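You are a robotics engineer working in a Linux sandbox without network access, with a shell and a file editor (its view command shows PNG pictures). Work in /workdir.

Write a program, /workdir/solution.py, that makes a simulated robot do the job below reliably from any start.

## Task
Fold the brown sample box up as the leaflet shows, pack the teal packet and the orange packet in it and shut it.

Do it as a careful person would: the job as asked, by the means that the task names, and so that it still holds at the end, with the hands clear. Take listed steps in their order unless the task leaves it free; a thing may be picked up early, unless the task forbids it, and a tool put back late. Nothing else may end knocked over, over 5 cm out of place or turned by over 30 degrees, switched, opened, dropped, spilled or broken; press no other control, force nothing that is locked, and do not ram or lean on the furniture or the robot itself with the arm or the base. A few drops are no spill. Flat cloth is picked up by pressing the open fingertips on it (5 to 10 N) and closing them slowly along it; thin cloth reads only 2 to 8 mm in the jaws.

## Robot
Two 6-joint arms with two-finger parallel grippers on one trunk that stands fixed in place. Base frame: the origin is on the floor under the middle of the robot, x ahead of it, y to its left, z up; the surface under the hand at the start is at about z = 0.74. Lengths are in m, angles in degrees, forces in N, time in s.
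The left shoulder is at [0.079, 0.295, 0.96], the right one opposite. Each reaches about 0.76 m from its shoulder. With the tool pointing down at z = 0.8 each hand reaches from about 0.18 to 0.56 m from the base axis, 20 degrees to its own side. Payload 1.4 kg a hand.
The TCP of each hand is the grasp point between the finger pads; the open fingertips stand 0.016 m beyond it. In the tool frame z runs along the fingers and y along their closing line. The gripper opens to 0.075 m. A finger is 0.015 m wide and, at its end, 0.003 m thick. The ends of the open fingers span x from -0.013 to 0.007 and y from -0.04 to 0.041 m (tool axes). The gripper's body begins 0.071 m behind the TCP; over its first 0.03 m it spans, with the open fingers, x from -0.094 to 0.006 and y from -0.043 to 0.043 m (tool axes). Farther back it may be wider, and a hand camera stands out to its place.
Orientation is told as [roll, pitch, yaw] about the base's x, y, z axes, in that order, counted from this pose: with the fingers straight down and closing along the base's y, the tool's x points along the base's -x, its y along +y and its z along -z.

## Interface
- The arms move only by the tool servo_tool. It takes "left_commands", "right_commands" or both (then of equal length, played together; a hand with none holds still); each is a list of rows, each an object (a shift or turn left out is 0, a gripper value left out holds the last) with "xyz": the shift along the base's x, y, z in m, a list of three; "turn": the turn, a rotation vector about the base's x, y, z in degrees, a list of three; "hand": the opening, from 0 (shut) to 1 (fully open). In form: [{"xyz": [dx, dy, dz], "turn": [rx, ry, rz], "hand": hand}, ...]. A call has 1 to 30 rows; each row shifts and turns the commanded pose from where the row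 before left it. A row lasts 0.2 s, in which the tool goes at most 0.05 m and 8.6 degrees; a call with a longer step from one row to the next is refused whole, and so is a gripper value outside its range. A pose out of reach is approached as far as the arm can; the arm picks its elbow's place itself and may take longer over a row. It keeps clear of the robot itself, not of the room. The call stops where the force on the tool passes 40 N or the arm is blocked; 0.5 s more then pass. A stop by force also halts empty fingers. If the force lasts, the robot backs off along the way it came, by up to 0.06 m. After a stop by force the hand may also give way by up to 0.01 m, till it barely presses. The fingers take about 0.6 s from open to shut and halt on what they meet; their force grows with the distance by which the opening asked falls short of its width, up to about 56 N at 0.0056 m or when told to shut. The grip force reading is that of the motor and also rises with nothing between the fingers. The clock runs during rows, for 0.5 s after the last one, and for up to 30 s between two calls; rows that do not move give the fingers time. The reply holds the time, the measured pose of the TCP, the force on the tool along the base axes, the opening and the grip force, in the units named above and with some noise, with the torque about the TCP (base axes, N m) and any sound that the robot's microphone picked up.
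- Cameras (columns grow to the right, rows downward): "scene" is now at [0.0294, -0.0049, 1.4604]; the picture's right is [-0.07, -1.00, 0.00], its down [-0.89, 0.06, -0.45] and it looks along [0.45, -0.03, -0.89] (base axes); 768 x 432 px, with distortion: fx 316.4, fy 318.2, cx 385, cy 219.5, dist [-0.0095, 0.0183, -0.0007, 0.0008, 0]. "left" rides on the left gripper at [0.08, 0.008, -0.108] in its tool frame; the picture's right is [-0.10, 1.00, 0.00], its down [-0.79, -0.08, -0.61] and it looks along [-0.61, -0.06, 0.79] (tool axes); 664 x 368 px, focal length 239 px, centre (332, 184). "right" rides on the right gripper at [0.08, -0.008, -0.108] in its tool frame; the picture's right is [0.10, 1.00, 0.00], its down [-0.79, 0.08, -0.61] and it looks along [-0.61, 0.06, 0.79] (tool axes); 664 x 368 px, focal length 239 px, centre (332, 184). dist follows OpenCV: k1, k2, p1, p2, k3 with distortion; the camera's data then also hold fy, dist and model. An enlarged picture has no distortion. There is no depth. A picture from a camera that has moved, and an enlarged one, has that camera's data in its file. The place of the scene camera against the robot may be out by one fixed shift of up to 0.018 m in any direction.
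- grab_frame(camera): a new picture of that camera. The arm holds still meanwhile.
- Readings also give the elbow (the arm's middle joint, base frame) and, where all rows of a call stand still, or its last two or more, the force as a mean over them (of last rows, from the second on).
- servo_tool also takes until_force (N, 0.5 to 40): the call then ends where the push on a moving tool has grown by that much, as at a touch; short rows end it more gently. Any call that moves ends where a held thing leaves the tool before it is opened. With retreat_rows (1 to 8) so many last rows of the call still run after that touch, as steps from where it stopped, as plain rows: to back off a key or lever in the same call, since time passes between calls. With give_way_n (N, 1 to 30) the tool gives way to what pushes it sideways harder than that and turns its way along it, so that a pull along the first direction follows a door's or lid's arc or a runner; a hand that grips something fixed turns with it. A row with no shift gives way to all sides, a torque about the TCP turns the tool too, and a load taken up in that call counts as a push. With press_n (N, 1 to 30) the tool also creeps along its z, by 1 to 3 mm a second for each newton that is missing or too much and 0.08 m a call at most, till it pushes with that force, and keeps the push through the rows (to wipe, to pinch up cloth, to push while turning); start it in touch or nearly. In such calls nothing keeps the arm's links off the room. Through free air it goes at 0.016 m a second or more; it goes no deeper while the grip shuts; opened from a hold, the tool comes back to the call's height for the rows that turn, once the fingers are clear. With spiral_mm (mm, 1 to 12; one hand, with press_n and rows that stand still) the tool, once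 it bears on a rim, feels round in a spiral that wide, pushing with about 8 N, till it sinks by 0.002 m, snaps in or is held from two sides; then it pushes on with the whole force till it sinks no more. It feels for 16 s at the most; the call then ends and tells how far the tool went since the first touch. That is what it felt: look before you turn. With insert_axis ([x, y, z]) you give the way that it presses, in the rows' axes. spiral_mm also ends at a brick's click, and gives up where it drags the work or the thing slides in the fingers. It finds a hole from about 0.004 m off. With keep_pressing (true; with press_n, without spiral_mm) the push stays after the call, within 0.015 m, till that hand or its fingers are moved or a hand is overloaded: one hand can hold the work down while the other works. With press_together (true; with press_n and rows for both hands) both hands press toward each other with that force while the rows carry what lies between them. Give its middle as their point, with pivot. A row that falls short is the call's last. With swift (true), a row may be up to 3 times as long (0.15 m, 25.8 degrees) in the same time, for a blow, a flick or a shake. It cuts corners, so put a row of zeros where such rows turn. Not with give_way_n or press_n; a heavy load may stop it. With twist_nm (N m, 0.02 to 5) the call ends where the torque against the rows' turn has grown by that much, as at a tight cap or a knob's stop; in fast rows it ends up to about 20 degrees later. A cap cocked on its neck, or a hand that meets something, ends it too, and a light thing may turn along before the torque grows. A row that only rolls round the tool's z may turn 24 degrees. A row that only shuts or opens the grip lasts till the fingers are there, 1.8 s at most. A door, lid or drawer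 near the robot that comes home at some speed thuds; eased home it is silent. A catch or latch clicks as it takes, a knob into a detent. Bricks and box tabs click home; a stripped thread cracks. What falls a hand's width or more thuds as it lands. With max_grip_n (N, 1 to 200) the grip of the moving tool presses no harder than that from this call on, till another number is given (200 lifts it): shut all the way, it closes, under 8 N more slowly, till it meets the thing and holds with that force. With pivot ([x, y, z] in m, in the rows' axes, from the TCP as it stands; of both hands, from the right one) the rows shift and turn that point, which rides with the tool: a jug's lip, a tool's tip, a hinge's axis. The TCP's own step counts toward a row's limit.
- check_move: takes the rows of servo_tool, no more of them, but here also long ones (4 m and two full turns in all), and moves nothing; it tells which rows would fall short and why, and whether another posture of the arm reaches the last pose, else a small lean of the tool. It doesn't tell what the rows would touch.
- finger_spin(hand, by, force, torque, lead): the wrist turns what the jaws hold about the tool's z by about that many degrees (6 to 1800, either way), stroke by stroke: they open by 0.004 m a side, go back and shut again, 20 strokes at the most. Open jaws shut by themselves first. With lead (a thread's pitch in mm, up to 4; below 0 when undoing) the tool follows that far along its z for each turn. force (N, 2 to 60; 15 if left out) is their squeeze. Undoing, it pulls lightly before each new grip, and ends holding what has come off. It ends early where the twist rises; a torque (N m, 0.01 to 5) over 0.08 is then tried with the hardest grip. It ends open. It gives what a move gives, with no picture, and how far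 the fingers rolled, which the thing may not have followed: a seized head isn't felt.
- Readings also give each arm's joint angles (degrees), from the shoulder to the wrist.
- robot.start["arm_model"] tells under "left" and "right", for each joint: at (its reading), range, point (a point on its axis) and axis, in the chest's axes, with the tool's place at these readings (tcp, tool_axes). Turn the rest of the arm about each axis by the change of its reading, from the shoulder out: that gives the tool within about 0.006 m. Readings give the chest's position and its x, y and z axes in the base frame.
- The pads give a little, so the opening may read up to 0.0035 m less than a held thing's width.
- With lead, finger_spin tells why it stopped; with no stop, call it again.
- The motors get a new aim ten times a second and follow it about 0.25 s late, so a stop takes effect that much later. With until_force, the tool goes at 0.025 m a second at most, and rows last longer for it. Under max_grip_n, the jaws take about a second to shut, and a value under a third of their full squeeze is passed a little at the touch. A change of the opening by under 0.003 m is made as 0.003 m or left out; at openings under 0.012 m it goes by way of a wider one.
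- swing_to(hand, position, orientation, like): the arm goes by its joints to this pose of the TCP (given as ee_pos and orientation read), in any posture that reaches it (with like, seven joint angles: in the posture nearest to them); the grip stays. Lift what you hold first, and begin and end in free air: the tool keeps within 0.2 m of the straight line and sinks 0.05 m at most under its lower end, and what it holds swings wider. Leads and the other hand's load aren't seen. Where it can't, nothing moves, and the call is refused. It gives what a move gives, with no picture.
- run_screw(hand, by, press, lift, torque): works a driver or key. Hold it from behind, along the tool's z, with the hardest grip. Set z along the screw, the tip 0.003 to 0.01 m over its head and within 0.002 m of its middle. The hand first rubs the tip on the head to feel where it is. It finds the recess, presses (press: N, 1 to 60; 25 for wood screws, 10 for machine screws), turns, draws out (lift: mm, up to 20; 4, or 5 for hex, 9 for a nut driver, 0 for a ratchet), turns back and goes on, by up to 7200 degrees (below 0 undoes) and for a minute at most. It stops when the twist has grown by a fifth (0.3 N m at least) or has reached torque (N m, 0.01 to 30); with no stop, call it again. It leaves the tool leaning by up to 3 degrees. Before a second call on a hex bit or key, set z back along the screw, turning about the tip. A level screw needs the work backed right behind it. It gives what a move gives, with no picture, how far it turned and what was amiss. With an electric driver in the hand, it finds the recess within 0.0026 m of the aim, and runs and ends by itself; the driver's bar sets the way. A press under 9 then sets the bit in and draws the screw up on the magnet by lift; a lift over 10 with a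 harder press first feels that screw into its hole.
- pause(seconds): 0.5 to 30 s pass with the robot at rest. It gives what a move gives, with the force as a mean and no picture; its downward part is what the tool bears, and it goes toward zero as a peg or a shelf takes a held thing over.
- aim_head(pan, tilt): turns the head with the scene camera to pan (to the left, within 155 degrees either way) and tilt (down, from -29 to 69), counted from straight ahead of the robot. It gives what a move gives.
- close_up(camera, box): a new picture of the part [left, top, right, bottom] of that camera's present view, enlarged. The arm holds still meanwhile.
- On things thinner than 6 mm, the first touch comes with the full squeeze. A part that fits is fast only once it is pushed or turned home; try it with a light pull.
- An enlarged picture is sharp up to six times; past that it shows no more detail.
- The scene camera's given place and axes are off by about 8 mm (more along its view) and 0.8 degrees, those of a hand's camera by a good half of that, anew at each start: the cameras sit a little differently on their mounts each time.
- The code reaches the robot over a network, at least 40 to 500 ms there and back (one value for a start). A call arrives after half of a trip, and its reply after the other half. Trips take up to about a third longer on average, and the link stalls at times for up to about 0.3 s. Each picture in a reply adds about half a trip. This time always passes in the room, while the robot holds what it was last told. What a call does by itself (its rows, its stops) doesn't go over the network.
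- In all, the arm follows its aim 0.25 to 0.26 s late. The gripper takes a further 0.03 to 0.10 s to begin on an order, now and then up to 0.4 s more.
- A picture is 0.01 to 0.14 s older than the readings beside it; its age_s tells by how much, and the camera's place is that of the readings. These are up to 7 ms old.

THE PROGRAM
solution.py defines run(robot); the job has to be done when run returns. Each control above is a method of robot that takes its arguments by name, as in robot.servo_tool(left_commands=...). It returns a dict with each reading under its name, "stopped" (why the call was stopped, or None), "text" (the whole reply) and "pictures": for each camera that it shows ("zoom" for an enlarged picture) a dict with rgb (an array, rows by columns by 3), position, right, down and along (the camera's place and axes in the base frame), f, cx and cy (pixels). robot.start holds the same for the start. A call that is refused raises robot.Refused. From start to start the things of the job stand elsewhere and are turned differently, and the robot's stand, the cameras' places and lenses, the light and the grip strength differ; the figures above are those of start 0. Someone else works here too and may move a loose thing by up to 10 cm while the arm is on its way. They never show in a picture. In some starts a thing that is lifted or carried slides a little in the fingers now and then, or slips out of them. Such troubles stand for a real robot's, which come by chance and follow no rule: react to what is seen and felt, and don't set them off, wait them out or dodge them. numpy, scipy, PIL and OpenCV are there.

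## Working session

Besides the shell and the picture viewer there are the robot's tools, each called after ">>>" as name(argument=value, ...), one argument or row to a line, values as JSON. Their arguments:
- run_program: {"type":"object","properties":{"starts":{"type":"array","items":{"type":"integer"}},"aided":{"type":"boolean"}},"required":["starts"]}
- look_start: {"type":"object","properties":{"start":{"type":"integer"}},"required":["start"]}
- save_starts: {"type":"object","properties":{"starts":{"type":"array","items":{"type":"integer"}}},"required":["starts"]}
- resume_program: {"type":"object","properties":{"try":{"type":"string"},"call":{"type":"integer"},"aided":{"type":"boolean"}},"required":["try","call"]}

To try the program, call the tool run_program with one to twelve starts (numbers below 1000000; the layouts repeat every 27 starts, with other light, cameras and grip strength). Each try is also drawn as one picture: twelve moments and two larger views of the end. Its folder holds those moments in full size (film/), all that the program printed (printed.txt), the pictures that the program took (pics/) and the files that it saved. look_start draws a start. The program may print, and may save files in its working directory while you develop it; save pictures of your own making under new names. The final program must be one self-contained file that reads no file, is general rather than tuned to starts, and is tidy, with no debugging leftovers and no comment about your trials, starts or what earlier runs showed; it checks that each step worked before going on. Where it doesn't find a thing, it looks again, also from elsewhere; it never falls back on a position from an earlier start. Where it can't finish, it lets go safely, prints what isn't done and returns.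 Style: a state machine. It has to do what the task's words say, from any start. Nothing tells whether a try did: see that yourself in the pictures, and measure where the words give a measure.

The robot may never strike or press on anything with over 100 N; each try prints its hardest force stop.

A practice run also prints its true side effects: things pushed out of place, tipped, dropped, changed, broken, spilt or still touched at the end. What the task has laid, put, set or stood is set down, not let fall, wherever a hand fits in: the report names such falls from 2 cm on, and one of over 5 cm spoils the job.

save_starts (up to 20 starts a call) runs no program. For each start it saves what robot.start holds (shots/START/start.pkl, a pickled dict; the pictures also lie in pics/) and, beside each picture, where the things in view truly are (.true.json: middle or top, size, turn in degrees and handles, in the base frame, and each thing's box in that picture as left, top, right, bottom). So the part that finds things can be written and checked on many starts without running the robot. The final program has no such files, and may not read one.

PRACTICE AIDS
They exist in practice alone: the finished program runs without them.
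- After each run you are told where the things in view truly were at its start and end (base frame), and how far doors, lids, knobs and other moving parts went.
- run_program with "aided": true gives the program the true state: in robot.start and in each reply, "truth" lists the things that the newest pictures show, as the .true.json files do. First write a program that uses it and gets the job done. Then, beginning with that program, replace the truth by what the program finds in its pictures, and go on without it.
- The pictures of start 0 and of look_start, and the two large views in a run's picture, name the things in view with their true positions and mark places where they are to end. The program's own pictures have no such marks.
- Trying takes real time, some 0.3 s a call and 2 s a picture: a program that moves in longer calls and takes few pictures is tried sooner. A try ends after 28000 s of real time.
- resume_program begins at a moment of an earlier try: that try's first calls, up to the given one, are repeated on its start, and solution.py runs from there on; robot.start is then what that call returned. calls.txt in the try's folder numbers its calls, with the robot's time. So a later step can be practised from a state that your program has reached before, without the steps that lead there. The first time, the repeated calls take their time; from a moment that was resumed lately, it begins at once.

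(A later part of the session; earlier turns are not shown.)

```bash
cd /workdir; cat src/f_rig.py src/g_plan.py
```

```text
# ---------------------------------------------------------------- keeping clear

TRUNK = np.array([[x, y, z] for x in (-0.1, 0.145) for y in (-0.36, 0.36) for z in (0.86, 0.9)])
TRUNK_FRONT = 0.165
ROOMY = 0.02
ELBOW_ROOM = 0.012
NOTHING = np.zeros((0, 3))


class Obstacles:
    """The table, the robot's trunk, a cloud of points on the things and one on the other arm."""

    def __init__(self, corner, points=NOTHING, rival=NOTHING):
        self.corner, self.points, self.rival = corner, points, rival

    def plus(self, *clouds):
        return Obstacles(self.corner, np.vstack([self.points, *clouds]), self.rival)

    def beside(self, arm, postures, opening):
        """With that arm in each of these postures."""
        bodies = [body for joints in postures for body in arm.bodies(joints, opening)]
        return Obstacles(self.corner, self.points, np.vstack([self.rival, *bodies]))

    def above_table(self, points):
        return np.max([points[:, 2] - TABLE, self.corner[0] - points[:, 0], self.corner[1] - points[:, 1]], axis=0)

    def gaps(self, arm, joints, opening):
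        """How far the fingers, and the rest of the arm, keep clear."""
        pose, links = arm.pose_of(joints), arm.links(joints)
        skin = hand_skin(pose, opening)
        fixed = np.minimum(self.above_table(skin), skin[:, 0] - TRUNK_FRONT)
        count = 2 * len(FINGER_SKIN)
        beyond = np.minimum(self.above_table(links), (links - TRUNK[-1])[:, ::2].max(1)) - LINK_RADII
        found = [(fixed[:count].min(), min(fixed[count:].min(), beyond.min()))]
        for points, room in ((self.points, 0.0), (self.rival, ELBOW_ROOM)):
            fingers, body = hand_gaps(pose, opening, points)
            found.append((fingers - room, min(body, (cdist(points, links) - LINK_RADII).min(initial=1.0)) - room))
        return np.min(found, axis=0)

    def gap(self, arm, joints, opening):
        return min(self.gaps(arm, joints, opening))


def route(arm, goal, obstacles, opening):
    """A path of joints from where the arm is to the goal that keeps clear of the obstacles."""
    ends = [(arm.pose_of(q), obstacles.gap(arm, q, opening)) for q in (arm.wanted, goal)]
    rng = np.random.default_rng(0)

    def clear(joints, care):
        pose = arm.pose_of(joints)
        needed = min(care * ROOMY, *(gap - 2 * MM + care * 0.15 * max(0.0, pose.apart(end)[0] - 0.01) for end, gap in ends))
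        return obstacles.gap(arm, joints, opening) > needed

    def above(pose, joints, daring):
        lifted = arm.joints_for(pose.back(rng.uniform(0, 0.08)) + UP * rng.uniform(0, 0.14)
                                + rng.normal(0, 0.08 * daring, 3))
        if spare(lifted) < 2:
            lifted = joints - [0, rng.uniform(4, 25), 0, 0, 0, 0]
        return np.clip(lifted + rng.normal(0, 8 * daring, 6), LOWEST + 2, HIGHEST - 2)

    found = []
    for attempt in range(1500):
        stations = [arm.wanted, goal]
        if attempt:
            stations[1:1] = [above(pose, q, min(1.0, attempt / 200)) for (pose, _), q in zip(ends, stations)]
        if attempt > 30 and attempt % 2:
            stations.insert(2, np.clip((stations[1] + stations[2]) / 2 + rng.normal([0, -20, 0, 0, 0, 0], 15),
                                       LOWEST + 2, HIGHEST - 2))
        path = np.vstack([steps(a, b, 1.5)[1:] for a, b in zip(stations, stations[1:])])
        if all(clear(q, np.interp(attempt, [400, 1200], [1.0, 0.4])) for q in rng.permutation(path)):
            found.append(path)
        if found and (not attempt or attempt > 400 or len(found) == 3):
            break
    if not found:
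        raise Trouble(f"no free way for the {arm.name} arm")
    return min(found, key=len)


# ---------------------------------------------------------------- driving the robot

class Rig:
    """The robot with its two arms and three cameras, in true coordinates."""

    def __init__(self, robot):
        self.robot = robot
        self.left, self.right = self.arms = Arm("left", robot.start), Arm("right", robot.start)
        self.head_mount = Pose()
        self.greys = {}
        self.clicks = 0

    def other(self, arm):
        return self.left if arm is self.right else self.right

    def call(self, name, **arguments):
        try:
            reply = getattr(self.robot, name)(**arguments)
        except self.robot.Refused as refusal:
            raise Trouble(f"{name} was refused: {refusal}") from None
        if "left_ee_pos" in reply:
            for arm in self.arms:
                arm.take(reply)
        self.clicks += sum(line.count("click") for line in reply["text"].splitlines() if line.startswith("heard"))
        return reply

    def play(self, rows, **options):
        """Run each arm's rows together."""
        count = max(map(len, rows.values()))
        rows = {arm: own + [{"xyz": [0, 0, 0]}] * (count - len(own)) for arm, own in rows.items()}
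        for first in range(0, count, 30):
            reply = self.call("servo_tool", **options,
                              **{arm.name + "_commands": own[first:first + 30] for arm, own in rows.items()})
            if reply["stopped"] or "out of reach" in reply["text"]:
                for arm in self.arms:
                    if arm in rows:
                        arm.forget_aim()
                    elif reply["stopped"]:
                        arm.aim = arm.read
                        self.call("servo_tool", **{arm.name + "_commands": arm.rows_to(arm.wanted)})
                why = reply["stopped"] or "out of reach"
                raise (Slipped if "held thing" in why else Trouble)(f"a move was cut short ({why})")

    def drive(self, paths, pace=1.0, openings=None):
        """Lead each arm along its path of joints, all ending together; pace 1 is about 0.15 m a second."""
        paths = {arm: np.vstack([arm.wanted, path]) for arm, path in paths.items()}
        lengths = {}
        for arm, path in paths.items():
            poses = [arm.pose_of(q) for q in path]
            strides = np.array([a.apart(b) for a, b in zip(poses, poses[1:])]) / [0.03, 6.0]
            strides = np.maximum(strides.max(1), np.abs(np.diff(path, axis=0)).max(1) / 7)
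            lengths[arm] = np.cumsum([0, *(strides + 1e-6)])
        count = math.ceil(max(length[-1] for length in lengths.values()) / pace)
        rows = {}
        for arm, path in paths.items():
            marks = np.linspace(0, lengths[arm][-1], count + 1)[1:]
            stations = np.column_stack([np.interp(marks, lengths[arm], joint) for joint in path.T])
            rows[arm] = [row for q in stations for row in arm.rows_to(q)]
            if openings and openings.get(arm, arm.opening) != arm.opening:
                widths = steps(arm.opening, openings[arm], 6 * MM)
                for row, width in zip(np.linspace(0, len(rows[arm]) - 1, len(widths)).astype(int), widths):
                    rows[arm][row]["hand"] = width / WIDE
                arm.opening = openings[arm]
        self.play(rows)

    def follow(self, arm, poses, pace=0.5, opening=None):
        """Lead the tool in straight lines through the poses."""
        self.drive({arm: arm.path_through(poses)}, pace, None if opening is None else {arm: opening})

    def together(self, keys, pace=0.25):
        """Lead each tool straight to its pose and opening, even if something leaves the fingers."""
        with suppress(Slipped):
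            self.drive({arm: arm.path_through([pose]) for arm, (pose, _) in keys.items()}, pace,
                       {arm: opening for arm, (_, opening) in keys.items()})

    def settle(self, arm, within=1.0 * MM):
        """Take out what the arm, in free air, has fallen short of its goal."""
        for _ in range(4):
            distance, angle = arm.pose.apart(arm.goal)
            if distance < within and angle < 700 * within:
                break
            arm.learn_lag()
            self.play({arm: arm.rows_to(arm.wanted)})

    def insist(self, arm, poses, ways=np.eye(3), most=0.03, within=2.5 * MM):
        """Get through the poses against what resists in these directions, aiming at most so far beyond them."""
        lead, ways = np.zeros(3), np.array(ways)
        for pose in poses:
            for _ in range(4):
                with suppress(Slipped):
                    self.follow(arm, [pose + lead], 0.3)
                short, before = ways @ (pose.p - arm.pose.p) @ ways, lead
                lead = capped(lead + capped(1.2 * short, 0.012), most)
                if np.linalg.norm(short) < within or np.linalg.norm(lead - before) < 2 * MM:
                    break

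    def grip(self, arm, opening, **options):
        arm.opening = opening
        self.play({arm: [{"hand": opening / WIDE}, {"xyz": [0, 0, 0]}]}, **options)

    def wait(self, seconds):
        for part in np.diff(steps(0, seconds, 30)):
            self.call("pause", seconds=float(part))

    def swing(self, arm, joints):
        """Go by the robot's own joint move, which also sets what the motors are told."""
        pose = arm.chain(joints)[3]
        orientation = Rotation.from_matrix(pose.R @ np.diag([-1.0, 1.0, -1.0])).as_euler("xyz", degrees=True)
        self.call("swing_to", hand=arm.name, position=pose.p.tolist(), orientation=orientation.tolist())
        arm.aim, arm.wanted, arm.way = pose, joints, np.zeros(6)

    def view(self, camera, box=None):
        """A new picture with its camera put in its true place."""
        if box is None:
            picture = self.call("grab_frame", camera=camera)["pictures"][camera]
        else:
            picture = self.call("close_up", camera=camera, box=[int(v) for v in box])["pictures"]["zoom"]
        view = View(picture, self.greys.get(camera, (0.0, 0.05)))
        self.greys.setdefault(camera, view.grey)
        view.arm = next((arm for arm in self.arms if arm.name == camera), None)
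        view.given = view.arm.read.inverse() @ view.camera if view.arm else view.camera
        view.joints = view.arm.joints if view.arm else None
        view.place(self.camera_of(view))
        own = len(FINGER) * 2 + 1
        view.hide_behind([TRUNK] + [body for arm in self.arms
                                    for body in arm.bodies(arm.joints, arm.width)[:own if arm is view.arm else None]])
        return view

    def camera_of(self, view):
        if view.arm is None:
            return view.given @ self.head_mount
        return view.arm.pose_of(view.joints) @ view.given @ view.arm.mount


class Calibration:
    """Finds the errors of the joints' readings and of the cameras' mounts from views of the blank lying still."""

    ARM_DOUBT = [1.0, 2.0, 2.0, 3.0, 3.0, 3.0] + [0.004] * 3 + [0.01] * 3
    DOUBT = np.array(2 * ARM_DOUBT + [0.009] * 3 + [0.012] * 3 + [0.05, 0.05, 10.0])
    SLACK = np.diag([0.7 * MM] * 3 + [0.003] * 3) ** 2

    def __init__(self, rig, carton):
        self.rig, self.first, self.carton = rig, carton, carton
        self.state = np.zeros(len(self.DOUBT))
        self.sightings = {}

    def put(self, state):
        values = state * self.DOUBT
        for arm, own in zip(self.rig.arms, (values[:12], values[12:24])):
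            arm.errors, arm.mount = own[:6], Pose(own[6:9], twist(own[9:]))
        self.rig.head_mount = Pose(values[24:27], twist(values[27:30]))
        return Pose(self.first.pose.p + [*values[30:32], 0], turn(UP, values[32]) @ self.first.pose.R)

    def misfit(self, state):
        blank, misses = self.put(state), []
        for view, (camera, seen, weight) in self.sightings.items():
            expected = camera @ self.rig.camera_of(view).inverse() @ blank
            miss = weight @ np.concatenate([expected.p - seen.p, cv2.Rodrigues(expected.R @ seen.R.T)[0][:, 0]])
            misses.append(miss / (1 + miss @ miss / 40) ** 0.35)
        return np.concatenate([state, *misses])

    def sight(self, view, reaches):
        """Fit the blank in one view; tells whether it was found there."""
        view.place(self.rig.camera_of(view))
        fits = [refine(self.carton, [view], {"shift": 0.02, "turn": 5}, r) for r in (reaches, (4, 3, 2, 1.5, 1.5))]
        (match, count), (seen, covariance) = max(((agreement(fit[0], [view]), fit) for fit in fits), key=lambda f: f[0])
        self.sightings.pop(view, None)
        if match > 0.2 and count > 25:
            weight = np.linalg.cholesky(np.linalg.inv(covariance[:6, :6] + self.SLACK)).T
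            self.sightings[view] = view.camera, seen.pose, weight
        return view in self.sightings

    def solve(self):
        self.state = least_squares(self.misfit, self.state, method="lm", xtol=1e-4, ftol=1e-5).x
        self.carton = Carton(self.put(self.state))


# ---------------------------------------------------------------- choosing grips

PINCHED = 3 * MM
AJAR = 34 * MM
RUN_UP = 0.045
HOVER = 12


class Pinch:
    """The fingers on both faces of a panel, with their tips out (mm) from its crease and along it from its middle.

    They point at the crease but for the lean (degrees); flip tells which way round the hand is.
    """

    def __init__(self, arm, name, out, along, lean, flip):
        panel = PANELS[name]
        self.arm, self.name, self.choice = arm, name, (out, int(along), int(lean), flip)
        pointing = panel.axis * math.sin(math.radians(lean)) - panel.outward * math.cos(math.radians(lean))
        self.local = tips_at(panel.pivot + (panel.outward * out + panel.axis * along) * MM, axes(pointing, flip * UP))

    def on(self, carton):
        return carton.frames[self.name] @ self.local

    def entry(self, standing, first):
        """The pose for the first carton, shifted so that the panel, as it stands, lies midway between the fingers."""
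        pose = self.on(first)
        return pose + pose.R[:, 1] * (pose.R[:, 1] @ (self.on(standing).p - pose.p))

    def sweep(self, standing, plan):
        """The joints by which the arm takes this pinch and leads the carton through the plan."""
        poses = [self.entry(standing, plan[0]).back(RUN_UP)] + [self.on(carton) for carton in through(plan, 25)]
        return [joints for joints in map(self.arm.joints_for, poses) if joints is not None]

    def clear_of(self, carton):
        """The points of the carton that these fingers must not touch."""
        flat = [n for n in carried_by(self.name) if n == self.name or abs(carton.angles[n]) < 12]
        return carton.dots([n for n in NAMES if n not in flat])


def pinches(arm, name, outs, alongs, leans):
    return [Pinch(arm, name, *choice) for choice in itertools.product(outs, alongs, leans, (1, -1))]


class Stroke:
    """A way for the fingertips over a thing.

    Each key holds their x, y and z (mm) in its frame, their tilt about its x (degrees) and their opening (mm).
    """

    def __init__(self, arm, keys, R):
        self.arm, self.keys, self.R = arm, keys, R

    def on(self, frame):
        return [(frame @ tips_at(np.array([x, y, z]) * MM, turn(ACROSS, tilt) @ self.R), opening * MM)
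                for x, y, z, tilt, opening in self.keys]

    def sweep(self, frame):
        return [self.arm.joints_for(pose) for pose, _ in self.on(frame)[::1 + len(self.keys) // 8]]

    def rate(self, frame, obstacles, floor=0.0):
        return ease(self.arm, [(pose, opening, obstacles) for pose, opening in self.on(frame)], floor)


def strokes(arms, keys, leans=(0, -15, 15, -30, 30)):
    """The stroke with the fingers closing along the thing's y, by either hand, either way round and leaning sideways."""
    return [Stroke(arm, keys, turn(ALONG, lean) @ axes(-UP, flip * ALONG))
            for lean in leans for arm in arms for flip in (1, -1)]


def downward(leans):
    """Tool axes all round that lean so many degrees from straight down."""
    return [turn(toward(way), lean) @ axes(-UP, toward(spin))
            for lean in leans for way in range(0, 360 if lean else 1, 45) for spin in range(0, 360, 45)]


def pins(arms, spots, shift=(0, 0), leans=(0, 15, 28)):
    """The ways down onto one of the spots (mm) with shut fingers, and up again after a shift."""
    return [Stroke(arm, [(x, y, z + HOVER, 0, 0), (x + shift[0], y + shift[1], z + 30, 0, 0)], R)
            for R in downward(leans) for arm in arms for x, y, z in spots]


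def ease(arm, stages, floor=-9.0):
    """How safely (1 or more is ample, 0 is at a limit) the arm passes stages of pose, opening and obstacles.

    The rating is given up once it falls under the floor.
    """
    score, path = 2.0, []
    for pose, _, _ in stages:
        path.append(arm.joints_for(pose))
        score = min(score, spare(path[-1]) / 8)
        if score <= floor:
            return score
    for joints, (_, opening, obstacles) in zip(path, stages):
        fingers, body = obstacles.gaps(arm, joints, opening)
        score = min(score, (fingers - HALF) / 0.004, (body - HALF) / 0.012)
        if score <= floor:
            break
    return score


def easiest(options, rate, enough=1.2):
    """The first option rated as enough, or else the best one, with its rating."""
    best, top = None, -1.0
    for option in options:
        score = rate(option, top)
        if score > top:
            best, top = option, score
            if top >= enough:
                break
    return best, top


def best_pinch(options, cartons, obstacles, standing=None, enough=1.2):
    """The easiest pinch that leads the carton through these states, after being taken on the standing one."""
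    cartons = through(cartons, 9)
    checked = [*cartons[-1:0:-3], cartons[0]]
    during = [obstacles.plus(options[0].clear_of(carton)) for carton in checked]
    before = standing and obstacles.plus(standing.dots())
    released = cartons[-1].bent({options[0].name: min(cartons[-1].angles[options[0].name], 100)})

    def rate(pinch, floor):
        score = min(2.0, 0.5 + spare(pinch.arm.joints_for(pinch.on(released).back(RUN_UP))) / 8)
        for carton in checked + cartons:
            score = min(score, spare(pinch.arm.joints_for(pinch.on(carton))) / 8)
            if score <= floor:
                return score
        stages = [(pinch.on(carton), PINCHED, rest) for carton, rest in zip(checked, during)]
        if standing:
            entry = pinch.entry(standing, cartons[0])
            stages += [(entry.back(way), AJAR, before) for way in (0, RUN_UP / 2, RUN_UP)]
        return min(score, ease(pinch.arm, stages, floor))

    return easiest(options, rate, enough)


def best_stroke(options, frame, obstacles, enough=1.2):
    return easiest(options, lambda stroke, floor: stroke.rate(frame, obstacles, floor), enough)


def best_helper(helps, arm, postures, opening, frame, around):
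    """The easiest stroke for the other hand while this arm is in these postures."""
    return best_stroke([stroke for stroke in helps if stroke.arm is not arm], frame, around.beside(arm, postures, opening))


def best_team(leads, helps, frame, around, spared=(NOTHING, NOTHING), also=lambda lead: 2.0):
    """The easiest two strokes for the two hands at once, each clear of its own points, and their rating."""
    helpers = {}

    def rate(stroke, floor):
        score = stroke.rate(frame, around.plus(spared[0]), floor)
        if score > max(floor, 0.0):
            helpers[stroke], room = best_helper(helps, stroke.arm, stroke.sweep(frame), stroke.keys[0][4] * MM,
                                                frame, around.plus(spared[1]))
            score = min(score, room)
        return min(score, also(stroke)) if score > max(floor, 0.0) else score

    lead, score = easiest(leads, rate, 0.9)
    return lead, helpers.get(lead), score
```

```bash
cd /workdir; cat src/h_work.py
```

```text
# ---------------------------------------------------------------- skills

CAMERA_IN_TOOL = np.array([0.08, 0.0, -0.108])
SIGHT_IN_TOOL = unit([-0.3, 0.0, 0.95])
PARKED = np.array([45.0, 10.0, 95.0, 74.0, 0.0, 5.0])
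LEAN_ON = 8 * MM
PRESS_ON = 14 * MM
GENTLY = 0.12
SLIP = 1.1
FEASIBLE = 0.15
SQUARE_FIRST = [0, -15, 15, -30, 30, -45, 45]
KEPT_SHARE = [0, 15, 60], [0.5, 0.565, 0.6]


class Bench:
    """What is known of the table and the things on it, and the skills that work with them."""

    def __init__(self, robot):
        self.rig = Rig(robot)
        self.left, self.right = self.rig.arms
        self.rng = np.random.default_rng(0)
        self.carton = None
        self.corner = (0.0, -1.0)
        self.things = np.zeros((0, 3))
        self.packets = {}
        self.packed = {}
        self.held = {}
        self.unsure = {}
        self.overview = None

    def surroundings(self, arm=None, but=None):
        """All but the carton and the packet named; the other arm counts if this one is given."""
        clouds = [pose(PACKET_DOTS) for colour, pose in self.packets.items() if colour != but]
        found = Obstacles(self.corner, self.things).plus(*clouds)
        other = self.rig.other(arm)
        return found.beside(other, [other.joints], other.width) if arm else found

    def obstacles(self, arm):
        return self.surroundings(arm).plus(self.carton.dots())

    def travel(self, arm, goal, opening=None, obstacles=None):
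        """Go through free air to a pose or to joints."""
        joints = arm.joints_for(goal) if isinstance(goal, Pose) else goal
        if spare(joints) < 0:
            raise Trouble(f"the {arm.name} arm cannot reach there")
        opening = arm.opening if opening is None else opening
        path = route(arm, joints, obstacles or self.obstacles(arm), max(opening, arm.opening))
        self.rig.drive({arm: path}, openings={arm: opening})

    def park(self, arm):
        self.travel(arm, PARKED * [arm.side, 1, 1, 1, 1, arm.side], WIDE)

    def lookouts(self, arm, target, obstacles, gap, count, far=0.27):
        """Joints from which the hand's camera has the target in plain sight."""
        found = []
        for _ in range(200 * count):
            R = axes(turn(toward(self.rng.uniform(0, 360)), self.rng.uniform(0, 60)) @ -UP,
                     toward(self.rng.uniform(0, 360)))
            joints = arm.joints_for(Pose(target - R @ (SIGHT_IN_TOOL * self.rng.uniform(0.18, far) + CAMERA_IN_TOOL), R))
            if spare(joints) > 6 and (R @ SIGHT_IN_TOOL)[2] < -0.55 and obstacles.gap(arm, joints, WIDE) > gap:
                found.append(joints)
                if len(found) == count:
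                    break
        return found

    def stand_by(self, arm):
        """Take the hand to its own side of the carton, where its camera looks at it."""
        middle = self.carton.at(0, 0, 25)
        options = self.lookouts(arm, middle, self.obstacles(arm), 0.03, 60, far=0.33)

        def cost(joints):
            beside = (arm.side * (hand_skin(arm.pose_of(joints), WIDE) - middle)[:, 1]).min()
            return 3000 * max(0.0, 0.12 - beside) + np.abs(joints - arm.wanted).max()

        if options:
            self.travel(arm, min(options, key=cost), WIDE)
        else:
            self.park(arm)

    def close_view(self, points):
        """An enlarged picture of these points from the scene camera."""
        pixels = self.overview.project(points)[0]
        middle, size = (pixels.max(0) + pixels.min(0)) / 2, self.overview.size
        half = min(max(((np.ptp(pixels, axis=0) + 30) / size).max(), 0.2), 1.0) * size / 2
        middle = np.clip(middle, half, size - half)
        return self.rig.view("scene", [*(middle - half), *(middle + half)])

    def look(self, **doubt):
        """Measure the carton anew."""
        views = [self.close_view(self.carton.corners())] + [self.rig.view(arm.name) for arm in self.rig.arms]
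        self.carton = self.measure(views, doubt)
        self.unsure = {}

    def measure(self, views, doubt):
        return refine(self.carton, views, {"shift": (0.02, 0.02, 0), "turn": (0, 0, 8), **doubt}, (16, 10, 6, 4, 3, 2, 1.5))[0]

    def make_way(self, arm, postures):
        """Take the other hand, if it is idle, out of the way of these postures."""
        other = self.rig.other(arm)
        swept = Obstacles(self.corner).beside(arm, postures, AJAR)
        if other not in self.held and swept.gap(other, other.joints, other.width) < 0.05:
            self.park(other)

    def take(self, pinch, plan, **doubt):
        """Close the fingers on the panel, after a last look; returns the plan fitted to where the carton lies."""
        arm, expected = pinch.arm, self.carton
        self.make_way(arm, pinch.sweep(self.carton, plan))
        self.travel(arm, pinch.entry(self.carton, plan[0]).back(RUN_UP), AJAR)
        self.look(**{pinch.name: 6, **doubt})
        plan = [carton.moved(self.carton.laid().pose @ expected.laid().pose.inverse()) for carton in plan]
        pose = pinch.entry(self.carton, plan[0])
        self.rig.follow(arm, [pose.back(RUN_UP)])
        self.rig.settle(arm, 2 * MM)
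        self.rig.follow(arm, [pose])
        self.rig.settle(arm)
        self.held[arm] = pinch
        self.rig.grip(arm, 0.0, max_grip_n=200)
        if not 1 * MM < arm.width < 5 * MM:
            raise Trouble(f"the {arm.name} fingers did not close on the {pinch.name}")
        self.carton = plan[0]
        return plan

    def grasp(self, options, plan):
        """Take the pinch, out of these, that best leads the carton through the plan."""
        pinch, score = best_pinch(options, plan, self.surroundings(), self.carton)
        if score < FEASIBLE:
            raise Trouble(f"the {options[0].arm.name} hand has no good grip on the {options[0].name}")
        return self.take(pinch, plan)

    def lead(self, arm, *cartons, press=LEAN_ON, pace=0.6):
        """Bring the carton by the pinched panel through these states, leaning on the table."""
        states = through([self.carton, *cartons], 8)
        self.rig.follow(arm, [self.held[arm].on(carton) + -press * UP for carton in states], pace)
        self.carton = states[-1]

    def let_go(self, *arms):
        for arm in arms:
            if arm in self.held:
                if self.held.pop(arm):
                    self.rig.grip(arm, AJAR)
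                self.rig.follow(arm, [Pose(arm.pose.p, arm.goal.R).back(RUN_UP)])

    def overbend(self, arm, plan, most, dwell, press=LEAN_ON):
        """Hold the pinched panel well past its place, as far as there is room, so that it springs back to there."""
        pinch, last = self.held[arm], plan[-1]
        for angle in np.arange(last.angles[pinch.name], most + 1, 2):
            if best_pinch([pinch], [plan[-1], last.bent({pinch.name: angle})], self.surroundings(arm))[1] < 0.05:
                break
            last = last.bent({pinch.name: angle})
        self.unsure = {pinch.name: 40}
        self.lead(arm, *plan[1:], last, press=press)
        if dwell:
            self.rig.wait(dwell)
        rest = last.angles[pinch.name] * np.interp(dwell, *KEPT_SHARE)
        self.lead(arm, last.bent({pinch.name: rest + 11}), press=press)
        self.lead(arm, self.carton.laid(), press=0)
        self.let_go(arm)
        self.carton = self.carton.bent({pinch.name: rest})
        self.look(**{pinch.name: 8})

    def carry(self, goal):
        """Bring the carton by a side wall to that place, with as many grips as it takes."""
        walls = [pinches(arm, name, [29 if self.packed else 23], [0, -25, 25], SQUARE_FIRST)
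                 for arm in (self.right, self.left) for name in SIDES if self.carton.angles[name] > 30]
        for _ in range(5):
            ways = [(options, between(self.carton, Carton(goal.pose, self.carton.angles), share))
                    for share in (1.0, 0.7, 0.4) for options in walls]
            way, _ = easiest(ways, lambda way, _: best_pinch(*way, self.surroundings(), self.carton, 0.6)[1], 0.6)
            options, plan = way or ways[-1]
            arm = options[0].arm
            self.lead(arm, *self.grasp(options, plan)[1:], press=2 * MM)
            self.let_go(arm)
            self.look()
            distance, angle = self.carton.pose.apart(goal.pose)
            if distance < 0.025 and angle < 8:
                return
        raise Trouble("the carton could not be brought into place")

    def best_place(self, rate, yaws):
        """The nearest place on the table where the carton is rated well even if it lies a little askew."""
        rest = cKDTree(self.surroundings().points)

        def rating(place, floor):
            score = (place.dots().mean(0)[:2] - self.corner - 0.02).min() / 0.02
            if score > floor:
                swept = np.vstack([carton.dots()[::3] for carton in between(self.carton, place, size=15)[1:]])
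                score = min(score, rest.query(swept, distance_upper_bound=0.05)[0].min() / 0.02)
            for askew in (-3, 3):
                if score > max(floor, 0.0):
                    score = min(score, rate(place.moved(Pose.about(place.pose.p, UP, askew))))
            return score

        stations = itertools.product((0.38, 0.42, 0.46), self.corner[1] + steps(0.08, 0.28, 0.041), yaws)
        places = sorted((Carton.lying(*place, self.carton.angles) for place in stations),
                        key=lambda place: np.dot(place.pose.apart(self.carton.pose), [500, 1]))
        return easiest(places, rating, 0.8)

    def arrange(self, rate, yaws=range(-210, -59, 15)):
        """See that the carton lies where the next step is rated well enough."""
        for wanted in (0.65, 0.4, FEASIBLE):
            here = rate(self.carton)
            if here >= wanted:
                return
            place, score = self.best_place(rate, yaws)
            if score > max(here + 0.1, FEASIBLE):
                self.carry(place)
        if rate(self.carton) < FEASIBLE:
            raise Trouble("there is no place for the carton that suits the next step")

    def prepare(self, ways, **where):
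        """Arrange the carton for one of the ways, each some pinches and what gives their plan, and take hold.

        Returns the arm and the plan.
        """
        def best(carton):
            return easiest(ways, lambda way, _: best_pinch(way[0], way[1](carton), self.surroundings(), carton, 0.9)[1], 0.9)

        self.arrange(lambda carton: best(carton)[1], **where)
        options, plan_for = best(self.carton)[0] or ways[0]
        return options[0].arm, self.grasp(options, plan_for(self.carton))

    def team_up(self, team, **where):
        """Arrange the carton for the two strokes that team picks on it, and return them."""
        self.arrange(lambda carton: team(carton)[2], **where)
        return team(self.carton)[:2]

    def begin(self, stroke, frame):
        """Bring the hand to the start of a stroke."""
        self.make_way(stroke.arm, stroke.sweep(frame))
        self.travel(stroke.arm, *stroke.on(frame)[0])
        self.held[stroke.arm] = None

    def pin(self, stroke, frame, press=PRESS_ON):
        """From the start of a pin's stroke, press on the thing."""
        arm, (pose, _) = stroke.arm, stroke.on(frame)[0]
        self.rig.follow(arm, [pose])
        self.rig.settle(arm, 2 * MM)
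        self.rig.follow(arm, [pose + -(HOVER * MM + press) * UP], GENTLY)

    def slide(self, arms, frame, spots, shift, obstacles, press=PRESS_ON):
        """Push a flat thing along the table under the fingertips of one of the arms, which is returned."""
        stroke, score = best_stroke(pins(arms, spots, shift @ frame.R / MM, (0, 15, 28, 42, 55)), frame, obstacles)
        if score < FEASIBLE:
            raise Trouble("a thing that has to be moved is out of reach")
        self.begin(stroke, frame)
        self.pin(stroke, frame, press)
        self.rig.follow(stroke.arm, [stroke.arm.goal + SLIP * shift], 0.3)
        self.let_go(stroke.arm)
        return stroke.arm
```

```bash
cd /workdir; sed -n 1,300p src/i_job.py
```

```text
# ---------------------------------------------------------------- the job

SQUARE_WING = 87
FLATTENING = [(45, 50), (40, 24), (0, 24), (-15, 21), (-25, 14), (-28, 10)]
GRIP_DEPTH = 11
PACKET_GRIP = 8
SETTING_DOWN = [(22, 80), (22, 40), (32, 30), (28, 19.5 - GRIP_DEPTH)]
LID_PARTS = carried_by("back")


class Job(Bench):
    """The state machine. Each state does one step, looks at the result and returns the next state."""

    def __init__(self, robot):
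        super().__init__(robot)
        self.tries = Counter()
        self.locked = False

    def survey(self):
        for arm in self.rig.arms:
            self.rig.swing(arm, PARKED * [arm.side, 1, 1, 1, 1, arm.side])
        for pan, tilt in ((0, 58), (-20, 52), (20, 52)):
            self.rig.call("aim_head", pan=pan, tilt=tilt)
            self.overview = self.rig.view("scene")
            guesses = blank_guesses(self.overview)
            view = self.close_view(np.vstack([guess.corners() for guess in guesses]))
            fits = [refine(guess, [view], {"shift": (0.02, 0.02, 0), "turn": (0, 0, 5)})[0] for guess in guesses]
            self.carton = max(fits, key=lambda fit: agreement(fit, [view])[0])
            if agreement(self.carton, [view])[0] > 0.2:
                self.take_stock()
                return self.calibrate
        raise Trouble("the blank is not to be seen")

    def take_stock(self):
        """Find the table's edges, the packets and the other things in the overview."""
        self.corner = table_corner(self.overview, self.carton)
        view = self.close_view([[x, y, TABLE] for x in (0.22, 0.75) for y in (-0.15, 0.42)])
        found = {colour: find_packet(view, colour) or find_packet(self.overview, colour) for colour in COLOURS}
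        self.packets = {colour: pose for colour, pose in found.items() if pose}
        known = [self.carton.corners([name]) for name in NAMES] + [p(PACKET_CORNERS) for p in self.packets.values()]
        self.things = other_things(self.overview, self.corner, known)

    def calibrate(self):
        calibration = Calibration(self.rig, self.carton)
        calibration.sight(self.close_view(self.carton.corners()), (8, 6, 4, 3, 2, 1.5))
        for arm in self.rig.arms:
            obstacles = self.obstacles(arm).plus(self.carton.dots() + 0.02 * UP)
            options = [joints for far in (0.25, 0.33) for y in (-40, 30, 90)
                       for joints in self.lookouts(arm, self.carton.at(0, y), obstacles, 0.025, 40, far)]
            chosen = options[:1]
            while len(chosen) < 9:
                chosen.append(max(options, key=lambda q: min(np.linalg.norm((q - c)[3:] * [1, 1, 0.6]) for c in chosen)))
            for joints in sorted(chosen, key=lambda q: q[5]):
                self.travel(arm, joints, WIDE, obstacles)
                calibration.sight(self.rig.view(arm.name), (28, 20, 14, 10, 7, 5, 3, 2, 1.5))
                calibration.solve()
            self.park(arm)
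        for view in list(calibration.sightings):
            calibration.sight(view, (8, 6, 4, 3, 2, 1.5))
        calibration.solve()
        self.carton = calibration.carton
        self.overview = self.rig.view("scene")
        self.take_stock()
        return self.decide

    def decide(self):
        """Go on with the first step of the leaflet that the carton still lacks."""
        angles = self.carton.angles

        def least(names):
            return min(angles[name] for name in names)

        tucked = self.carton.gape < 16 and angles["flap"] > 72
        lacking = [(self.lay_flat, self.carton.tilt > 10),
                   (self.first_side, max(angles[name] for name in SIDES) < 30),
                   (self.second_side, least(SIDES) < 30),
                   (self.square_side, not self.locked and least(SIDES) < 79),
                   (self.turn_ear, not self.locked and least(EARS) < 76),
                   (self.raise_front, angles["front"] < 30),
                   (self.lock_front, not self.locked),
                   (self.raise_back, angles["back"] < 25),
                   (self.raise_wing, least(WINGS) < 35),
                   (self.square_wing, not tucked and least(WINGS) < SQUARE_WING),
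                   (self.bend_flap, angles["flap"] < 35),
                   (self.bend_lid, angles["lid"] < 26),
                   (self.pack, len(self.packed) < len(COLOURS)),
                   (self.shut, not tucked),
                   (self.press_home, self.carton.gape > 2.5)]
        return next((state for state, lacks in lacking if lacks), None)

    def lay_flat(self):
        """Set the carton, which has tipped over a crease, back on its base."""
        walls = [pinches(arm, name, [23], [0, -25, 25], SQUARE_FIRST) for arm in self.rig.arms for name in SIDES]
        plan = [self.carton, self.carton.pitched(61.5, -self.carton.tilt)]
        options = max(walls, key=lambda options: best_pinch(options, plan, self.surroundings(), self.carton)[1])
        self.lead(options[0].arm, self.grasp(options, plan)[-1], press=0)
        self.let_go(options[0].arm)
        self.look()
        return self.decide

    def first_side(self):
        """Slide the side that faces right over the table's edge, where it can be pinched, and raise it."""
        name = "side+" if self.carton.yaw < 0 else "side-"
        options = pinches(self.right, name, [23], [0, -20, 20, -35, 35], range(-60, 31, 10))

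        def best(carton):
            plans = [[carton.bent({name: first}), carton.bent({name: 50}), carton.moved(Pose([0, 0.03, 0])).bent({name: 100})]
                     for first in (12, 22)]
            return easiest(plans, lambda plan, _: best_pinch(options, plan, self.surroundings(), carton, 0.9)[1], 0.9)

        plan, score = best(self.carton)
        if score > 0.7:
            self.overbend(self.right, self.grasp(options, plan), 100, 0)
            return self.decide
        x, y, _ = self.carton.pose.p
        shifts = [np.array([np.clip(x, 0.39, 0.42) - x, self.corner[1] + inside * MM - y, 0]) for inside in range(85, 45, -5)]
        shift, score = easiest(shifts, lambda shift, _: best(self.carton.moved(Pose(shift)))[1], 0.9)
        if score < FEASIBLE:
            raise Trouble("no way to pinch the first side")
        far = -20 if name == "side+" else 20
        self.slide([self.right], self.carton.pose, [(far, y, 1.5) for y in (30, 0, -30)], shift - [0, 6 * MM, 0],
                   self.surroundings().plus(self.carton.dots()))
        self.carton = self.carton.moved(Pose(0.8 * shift))
        self.stand_by(self.right)
        self.look()
        return self.decide

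    def second_side(self):
        """Tip the blank by the side that stands, so that the other hand can pinch the other side."""
        down, up = sorted(SIDES, key=self.carton.angles.get)
        holder, taker = (self.right, self.left) if up == "side+" else (self.left, self.right)
        holds = pinches(holder, up, [23], [0], SQUARE_FIRST)
        grips = pinches(taker, down, [23], [0, -20, 20], taker.side * np.arange(-30, 61, 10))

        def tipping(carton):
            return [carton, carton.pitched(262, 18)]

        def raising(tipped):
            flat = tipped.pitched(262, -tipped.tilt).laid()
            return [tipped.bent({down: 15}), flat.bent({down: 50}), flat.bent({down: 100})]

        def rate(carton):
            plan = tipping(carton)
            score = best_pinch(grips, raising(plan[-1]), self.surroundings(), plan[-1], 0.9)[1]
            return min(score, best_pinch(holds, plan, self.surroundings(), carton, 0.9)[1]) if score > 0 else score

        if 0 < self.carton.yaw < 160:
            if self.carton.angles[up] < 70:
                return self.square_side
            self.carry(Carton.lying(0.44, self.corner[1] + 0.14, 175))
        self.arrange(rate, yaws=range(-120, -59, 10))
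        self.lead(holder, *self.grasp(holds, tipping(self.carton))[1:], press=0)
        self.stand_by(taker)
        self.look()
        plan = self.grasp(grips, raising(self.carton))
        self.let_go(holder)
        self.park(holder)
        self.overbend(taker, plan, 100, 0)
        return self.decide

    def square_side(self):
        def way(arm, name):
            return (pinches(arm, name, [23, 28], [0], sorted(range(-60, 61, 10), key=abs)),
                    lambda carton: [carton, carton.bent({name: 139})])

        ways = [way(arm, name) for arm in (self.right, self.left) for name in SIDES if 30 <= self.carton.angles[name] < 79]
        self.overbend(*self.prepare(ways), 143, 60)
        return self.decide

    def turn_ear(self):
        """Turn in an ear, bearing on the far end of its side so that the blank stays put."""
        def way(arm, name):
            down, end = (1 if name in ("front ear+", "back ear-") else -1), (1 if "back" in name else -1)

            def plan_for(carton):
                upright = carton.bent({PANELS[name].parent: 89})
                return [upright] + [c.pitched(58 * end, -3 * end) for c in (upright, upright.bent({name: 153}))]

            return pinches(arm, name, [45], [0, -6 * down], down * np.array([90, 75, 105, 60])), plan_for

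        ways = [way(arm, name) for name in EARS if self.carton.angles[name] < 76 for arm in (self.right, self.left)]
        self.overbend(*self.prepare(ways), 153, 15, 6 * MM)
        return self.decide

    def roll(self, name, rest):
        """Fold a wall up by rolling the carton over that crease and back, so that the table does the bending."""
        y = PANELS[name].pivot[1] / MM

        def plan_for(carton):
            return [carton.pitched(y, np.sign(y) * a).bent({name: max(a, carton.angles[name])})
                    for a in 88 - np.abs(steps(-88, 88, 11))]

        arm, plan = self.prepare([(pinches(arm, side, [23], [0, -25, 25], SQUARE_FIRST), plan_for)
                                  for arm in (self.right, self.left) for side in SIDES])
        self.unsure = {name: 40}
        self.lead(arm, *plan[1:9], press=6 * MM)
        self.rig.wait(10)
        self.lead(arm, *plan[9:], press=2 * MM)
        self.carton = self.carton.bent({name: rest})
        self.let_go(arm)
        self.look(**{name: 12})
        return self.decide

    def raise_front(self):
        return self.roll("front", 49)

    def folding_keys(self):
        """The way (y, z, tilt, opening) by which the inner wall is brought up, over the ears and down.

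        While it is straight, the back of the inner finger pushes it. Once it is bent, the outer finger raises the front.
        """
        now = Carton(Pose(), self.carton.angles)
        up = now.bent({"front": 90, "top": now.angles["top"] + 15})
        start, way = now.bent({"front": now.angles["front"] - 20}), []
        if now.angles["top"] + now.angles["inner"] < 60:
            for state in through([start, up, up.bent({"top": 92, "inner": 18})], 15):
                face, edge = (state.on("inner", 0, -116.5 - out, -2)[1:] / MM for out in (31, 45))
                z = min(face[1], edge[1] - 17) if edge[0] < face[0] else face[1]
                way.append((min(face[0], edge[0] - 0.36 * (edge[1] - z)) - 25, z, 0, 46))
        else:
            for state, tilt in [(state, 35) for state in between(start, up)] + [(up, 22), (up, 10)]:
                way.append((*state.on("front", 0, -100, -2)[1:] / MM + 33 * toward(tilt)[:2], tilt, 66))
        y, z, tilt, opening = way[0]
        return [(y, z + 40, tilt, opening), *way, (-50, 27, 0, 46), (-47, 22, 0, 32), (-49, 14, 0, 26)]

    def wall_press(self, arm, joints, carton):
        """The other hand's easiest way onto the top of the front wall, beside the arm that pinches it."""
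        edgewise = itertools.product([-58], (0, -20, -35, 20), (45, 30, 60), (0, 180, 35, 215, -35, 145))
        flatwise = [(-58 + 8 * np.sign(across), across, along, spin)
                    for across in (-50, -60, 50, 60) for along in (0, 20, 35) for spin in (90, 270)]
        presses = [Stroke(self.rig.other(arm), [(end * 55, y, 51 + z, 0, 0) for z in (HOVER, -3)],
                          turn(ACROSS, across) @ turn(ALONG, end * along) @ axes(-UP, toward(spin)))
                   for y, across, along, spin in [*edgewise, *flatwise] for end in (1, -1)]
        return best_helper(presses, arm, [joints], PINCHED, carton.pose, self.surroundings())

    def folding_team(self, carton):
        pushes = [push for x in (0, -22, 22)
                  for push in strokes(self.rig.arms, [(x, *key) for key in self.folding_keys()])]
        holds = pins(self.rig.arms, [(x, y, 1.5) for y in (95, 135, 175) for x in (0, -40, 40)
                                     if (carton.at(x, y)[:2] - self.corner).min() > 0.012])
        spared = carton.dots([name for name in NAMES if "front" not in name and name not in ("top", "inner")])

        def pressing(push):
            return self.wall_press(push.arm, push.arm.joints_for(push.on(carton.pose)[-1][0]), carton)[1]

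        return best_team(pushes, holds, carton.pose, self.surroundings(), (spared, carton.dots()), pressing)

    def lock_front(self):
        """Fold the inner wall down and pinch it to the front wall, while the other hand presses its tabs home."""
        push, hold = self.team_up(self.folding_team)
        arm = push.arm
        self.begin(hold, self.carton.pose)
        self.begin(push, self.carton.pose)
        self.look()
        self.pin(hold, self.carton.pose)
        keys = push.on(self.carton.pose)
        self.rig.follow(arm, [keys[0][0]])
        self.rig.settle(arm)
        self.unsure = {"front": 30, "top": 40, "inner": 40}
        clicks = self.rig.clicks
        for opening, stage in itertools.groupby(keys, key=lambda key: key[1]):
            with suppress(Slipped):
                self.rig.grip(arm, opening, max_grip_n=15)
            self.rig.insist(arm, [pose for pose, _ in stage], np.eye(3) if opening > 0.04 else [UP], 0.045, 5 * MM)
        self.held[arm] = Pinch(arm, "front", 0, 0, 0, 1)
        self.rig.grip(arm, 0.0, max_grip_n=30)
        if not 7 * MM < arm.width < 13 * MM:
            raise Trouble("the inner wall did not fold down")
        self.rig.follow(arm, [Pose(arm.pose.p, arm.goal.R) + -LEAN_ON * UP])
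        self.carton = self.carton.bent({"front": 90, "top": 70, "inner": 110, **dict.fromkeys(SIDES + EARS[2:], 90)})
        self.let_go(hold.arm)
        press, score = self.wall_press(arm, arm.joints, self.carton)
        if score < -0.7:
            raise Trouble("the top of the front wall is out of reach")
        self.begin(press, self.carton.pose)
        self.look()
        self.pin(press, self.carton.pose)
        for _ in range(5):
            self.rig.follow(press.arm, [press.arm.goal + -10 * MM * UP], GENTLY)
            self.rig.grip(arm, 13 * MM)
            self.locked = self.rig.clicks >= clicks + 2
            if self.locked:
                break
            self.rig.grip(arm, 0.0, max_grip_n=12)
        self.carton = self.carton.bent({"top": 82, "inner": 98})
        self.let_go(press.arm, arm)
        self.look()
        return self.decide

    def raise_back(self):
        return self.roll("back", 38)

    def bend_on_lid(self, names, peak, most, dwell, yaws):
        def way(arm, name):
            end = -1 if name == "wing-" else 1
            return (pinches(arm, name, [22], -end * np.array([20, 5]), end * np.array([15, 0, 30, -15, 45, -30])),
                    lambda carton: [carton.bent({name: max(12, carton.angles[name])}), carton.bent({name: peak})])
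```

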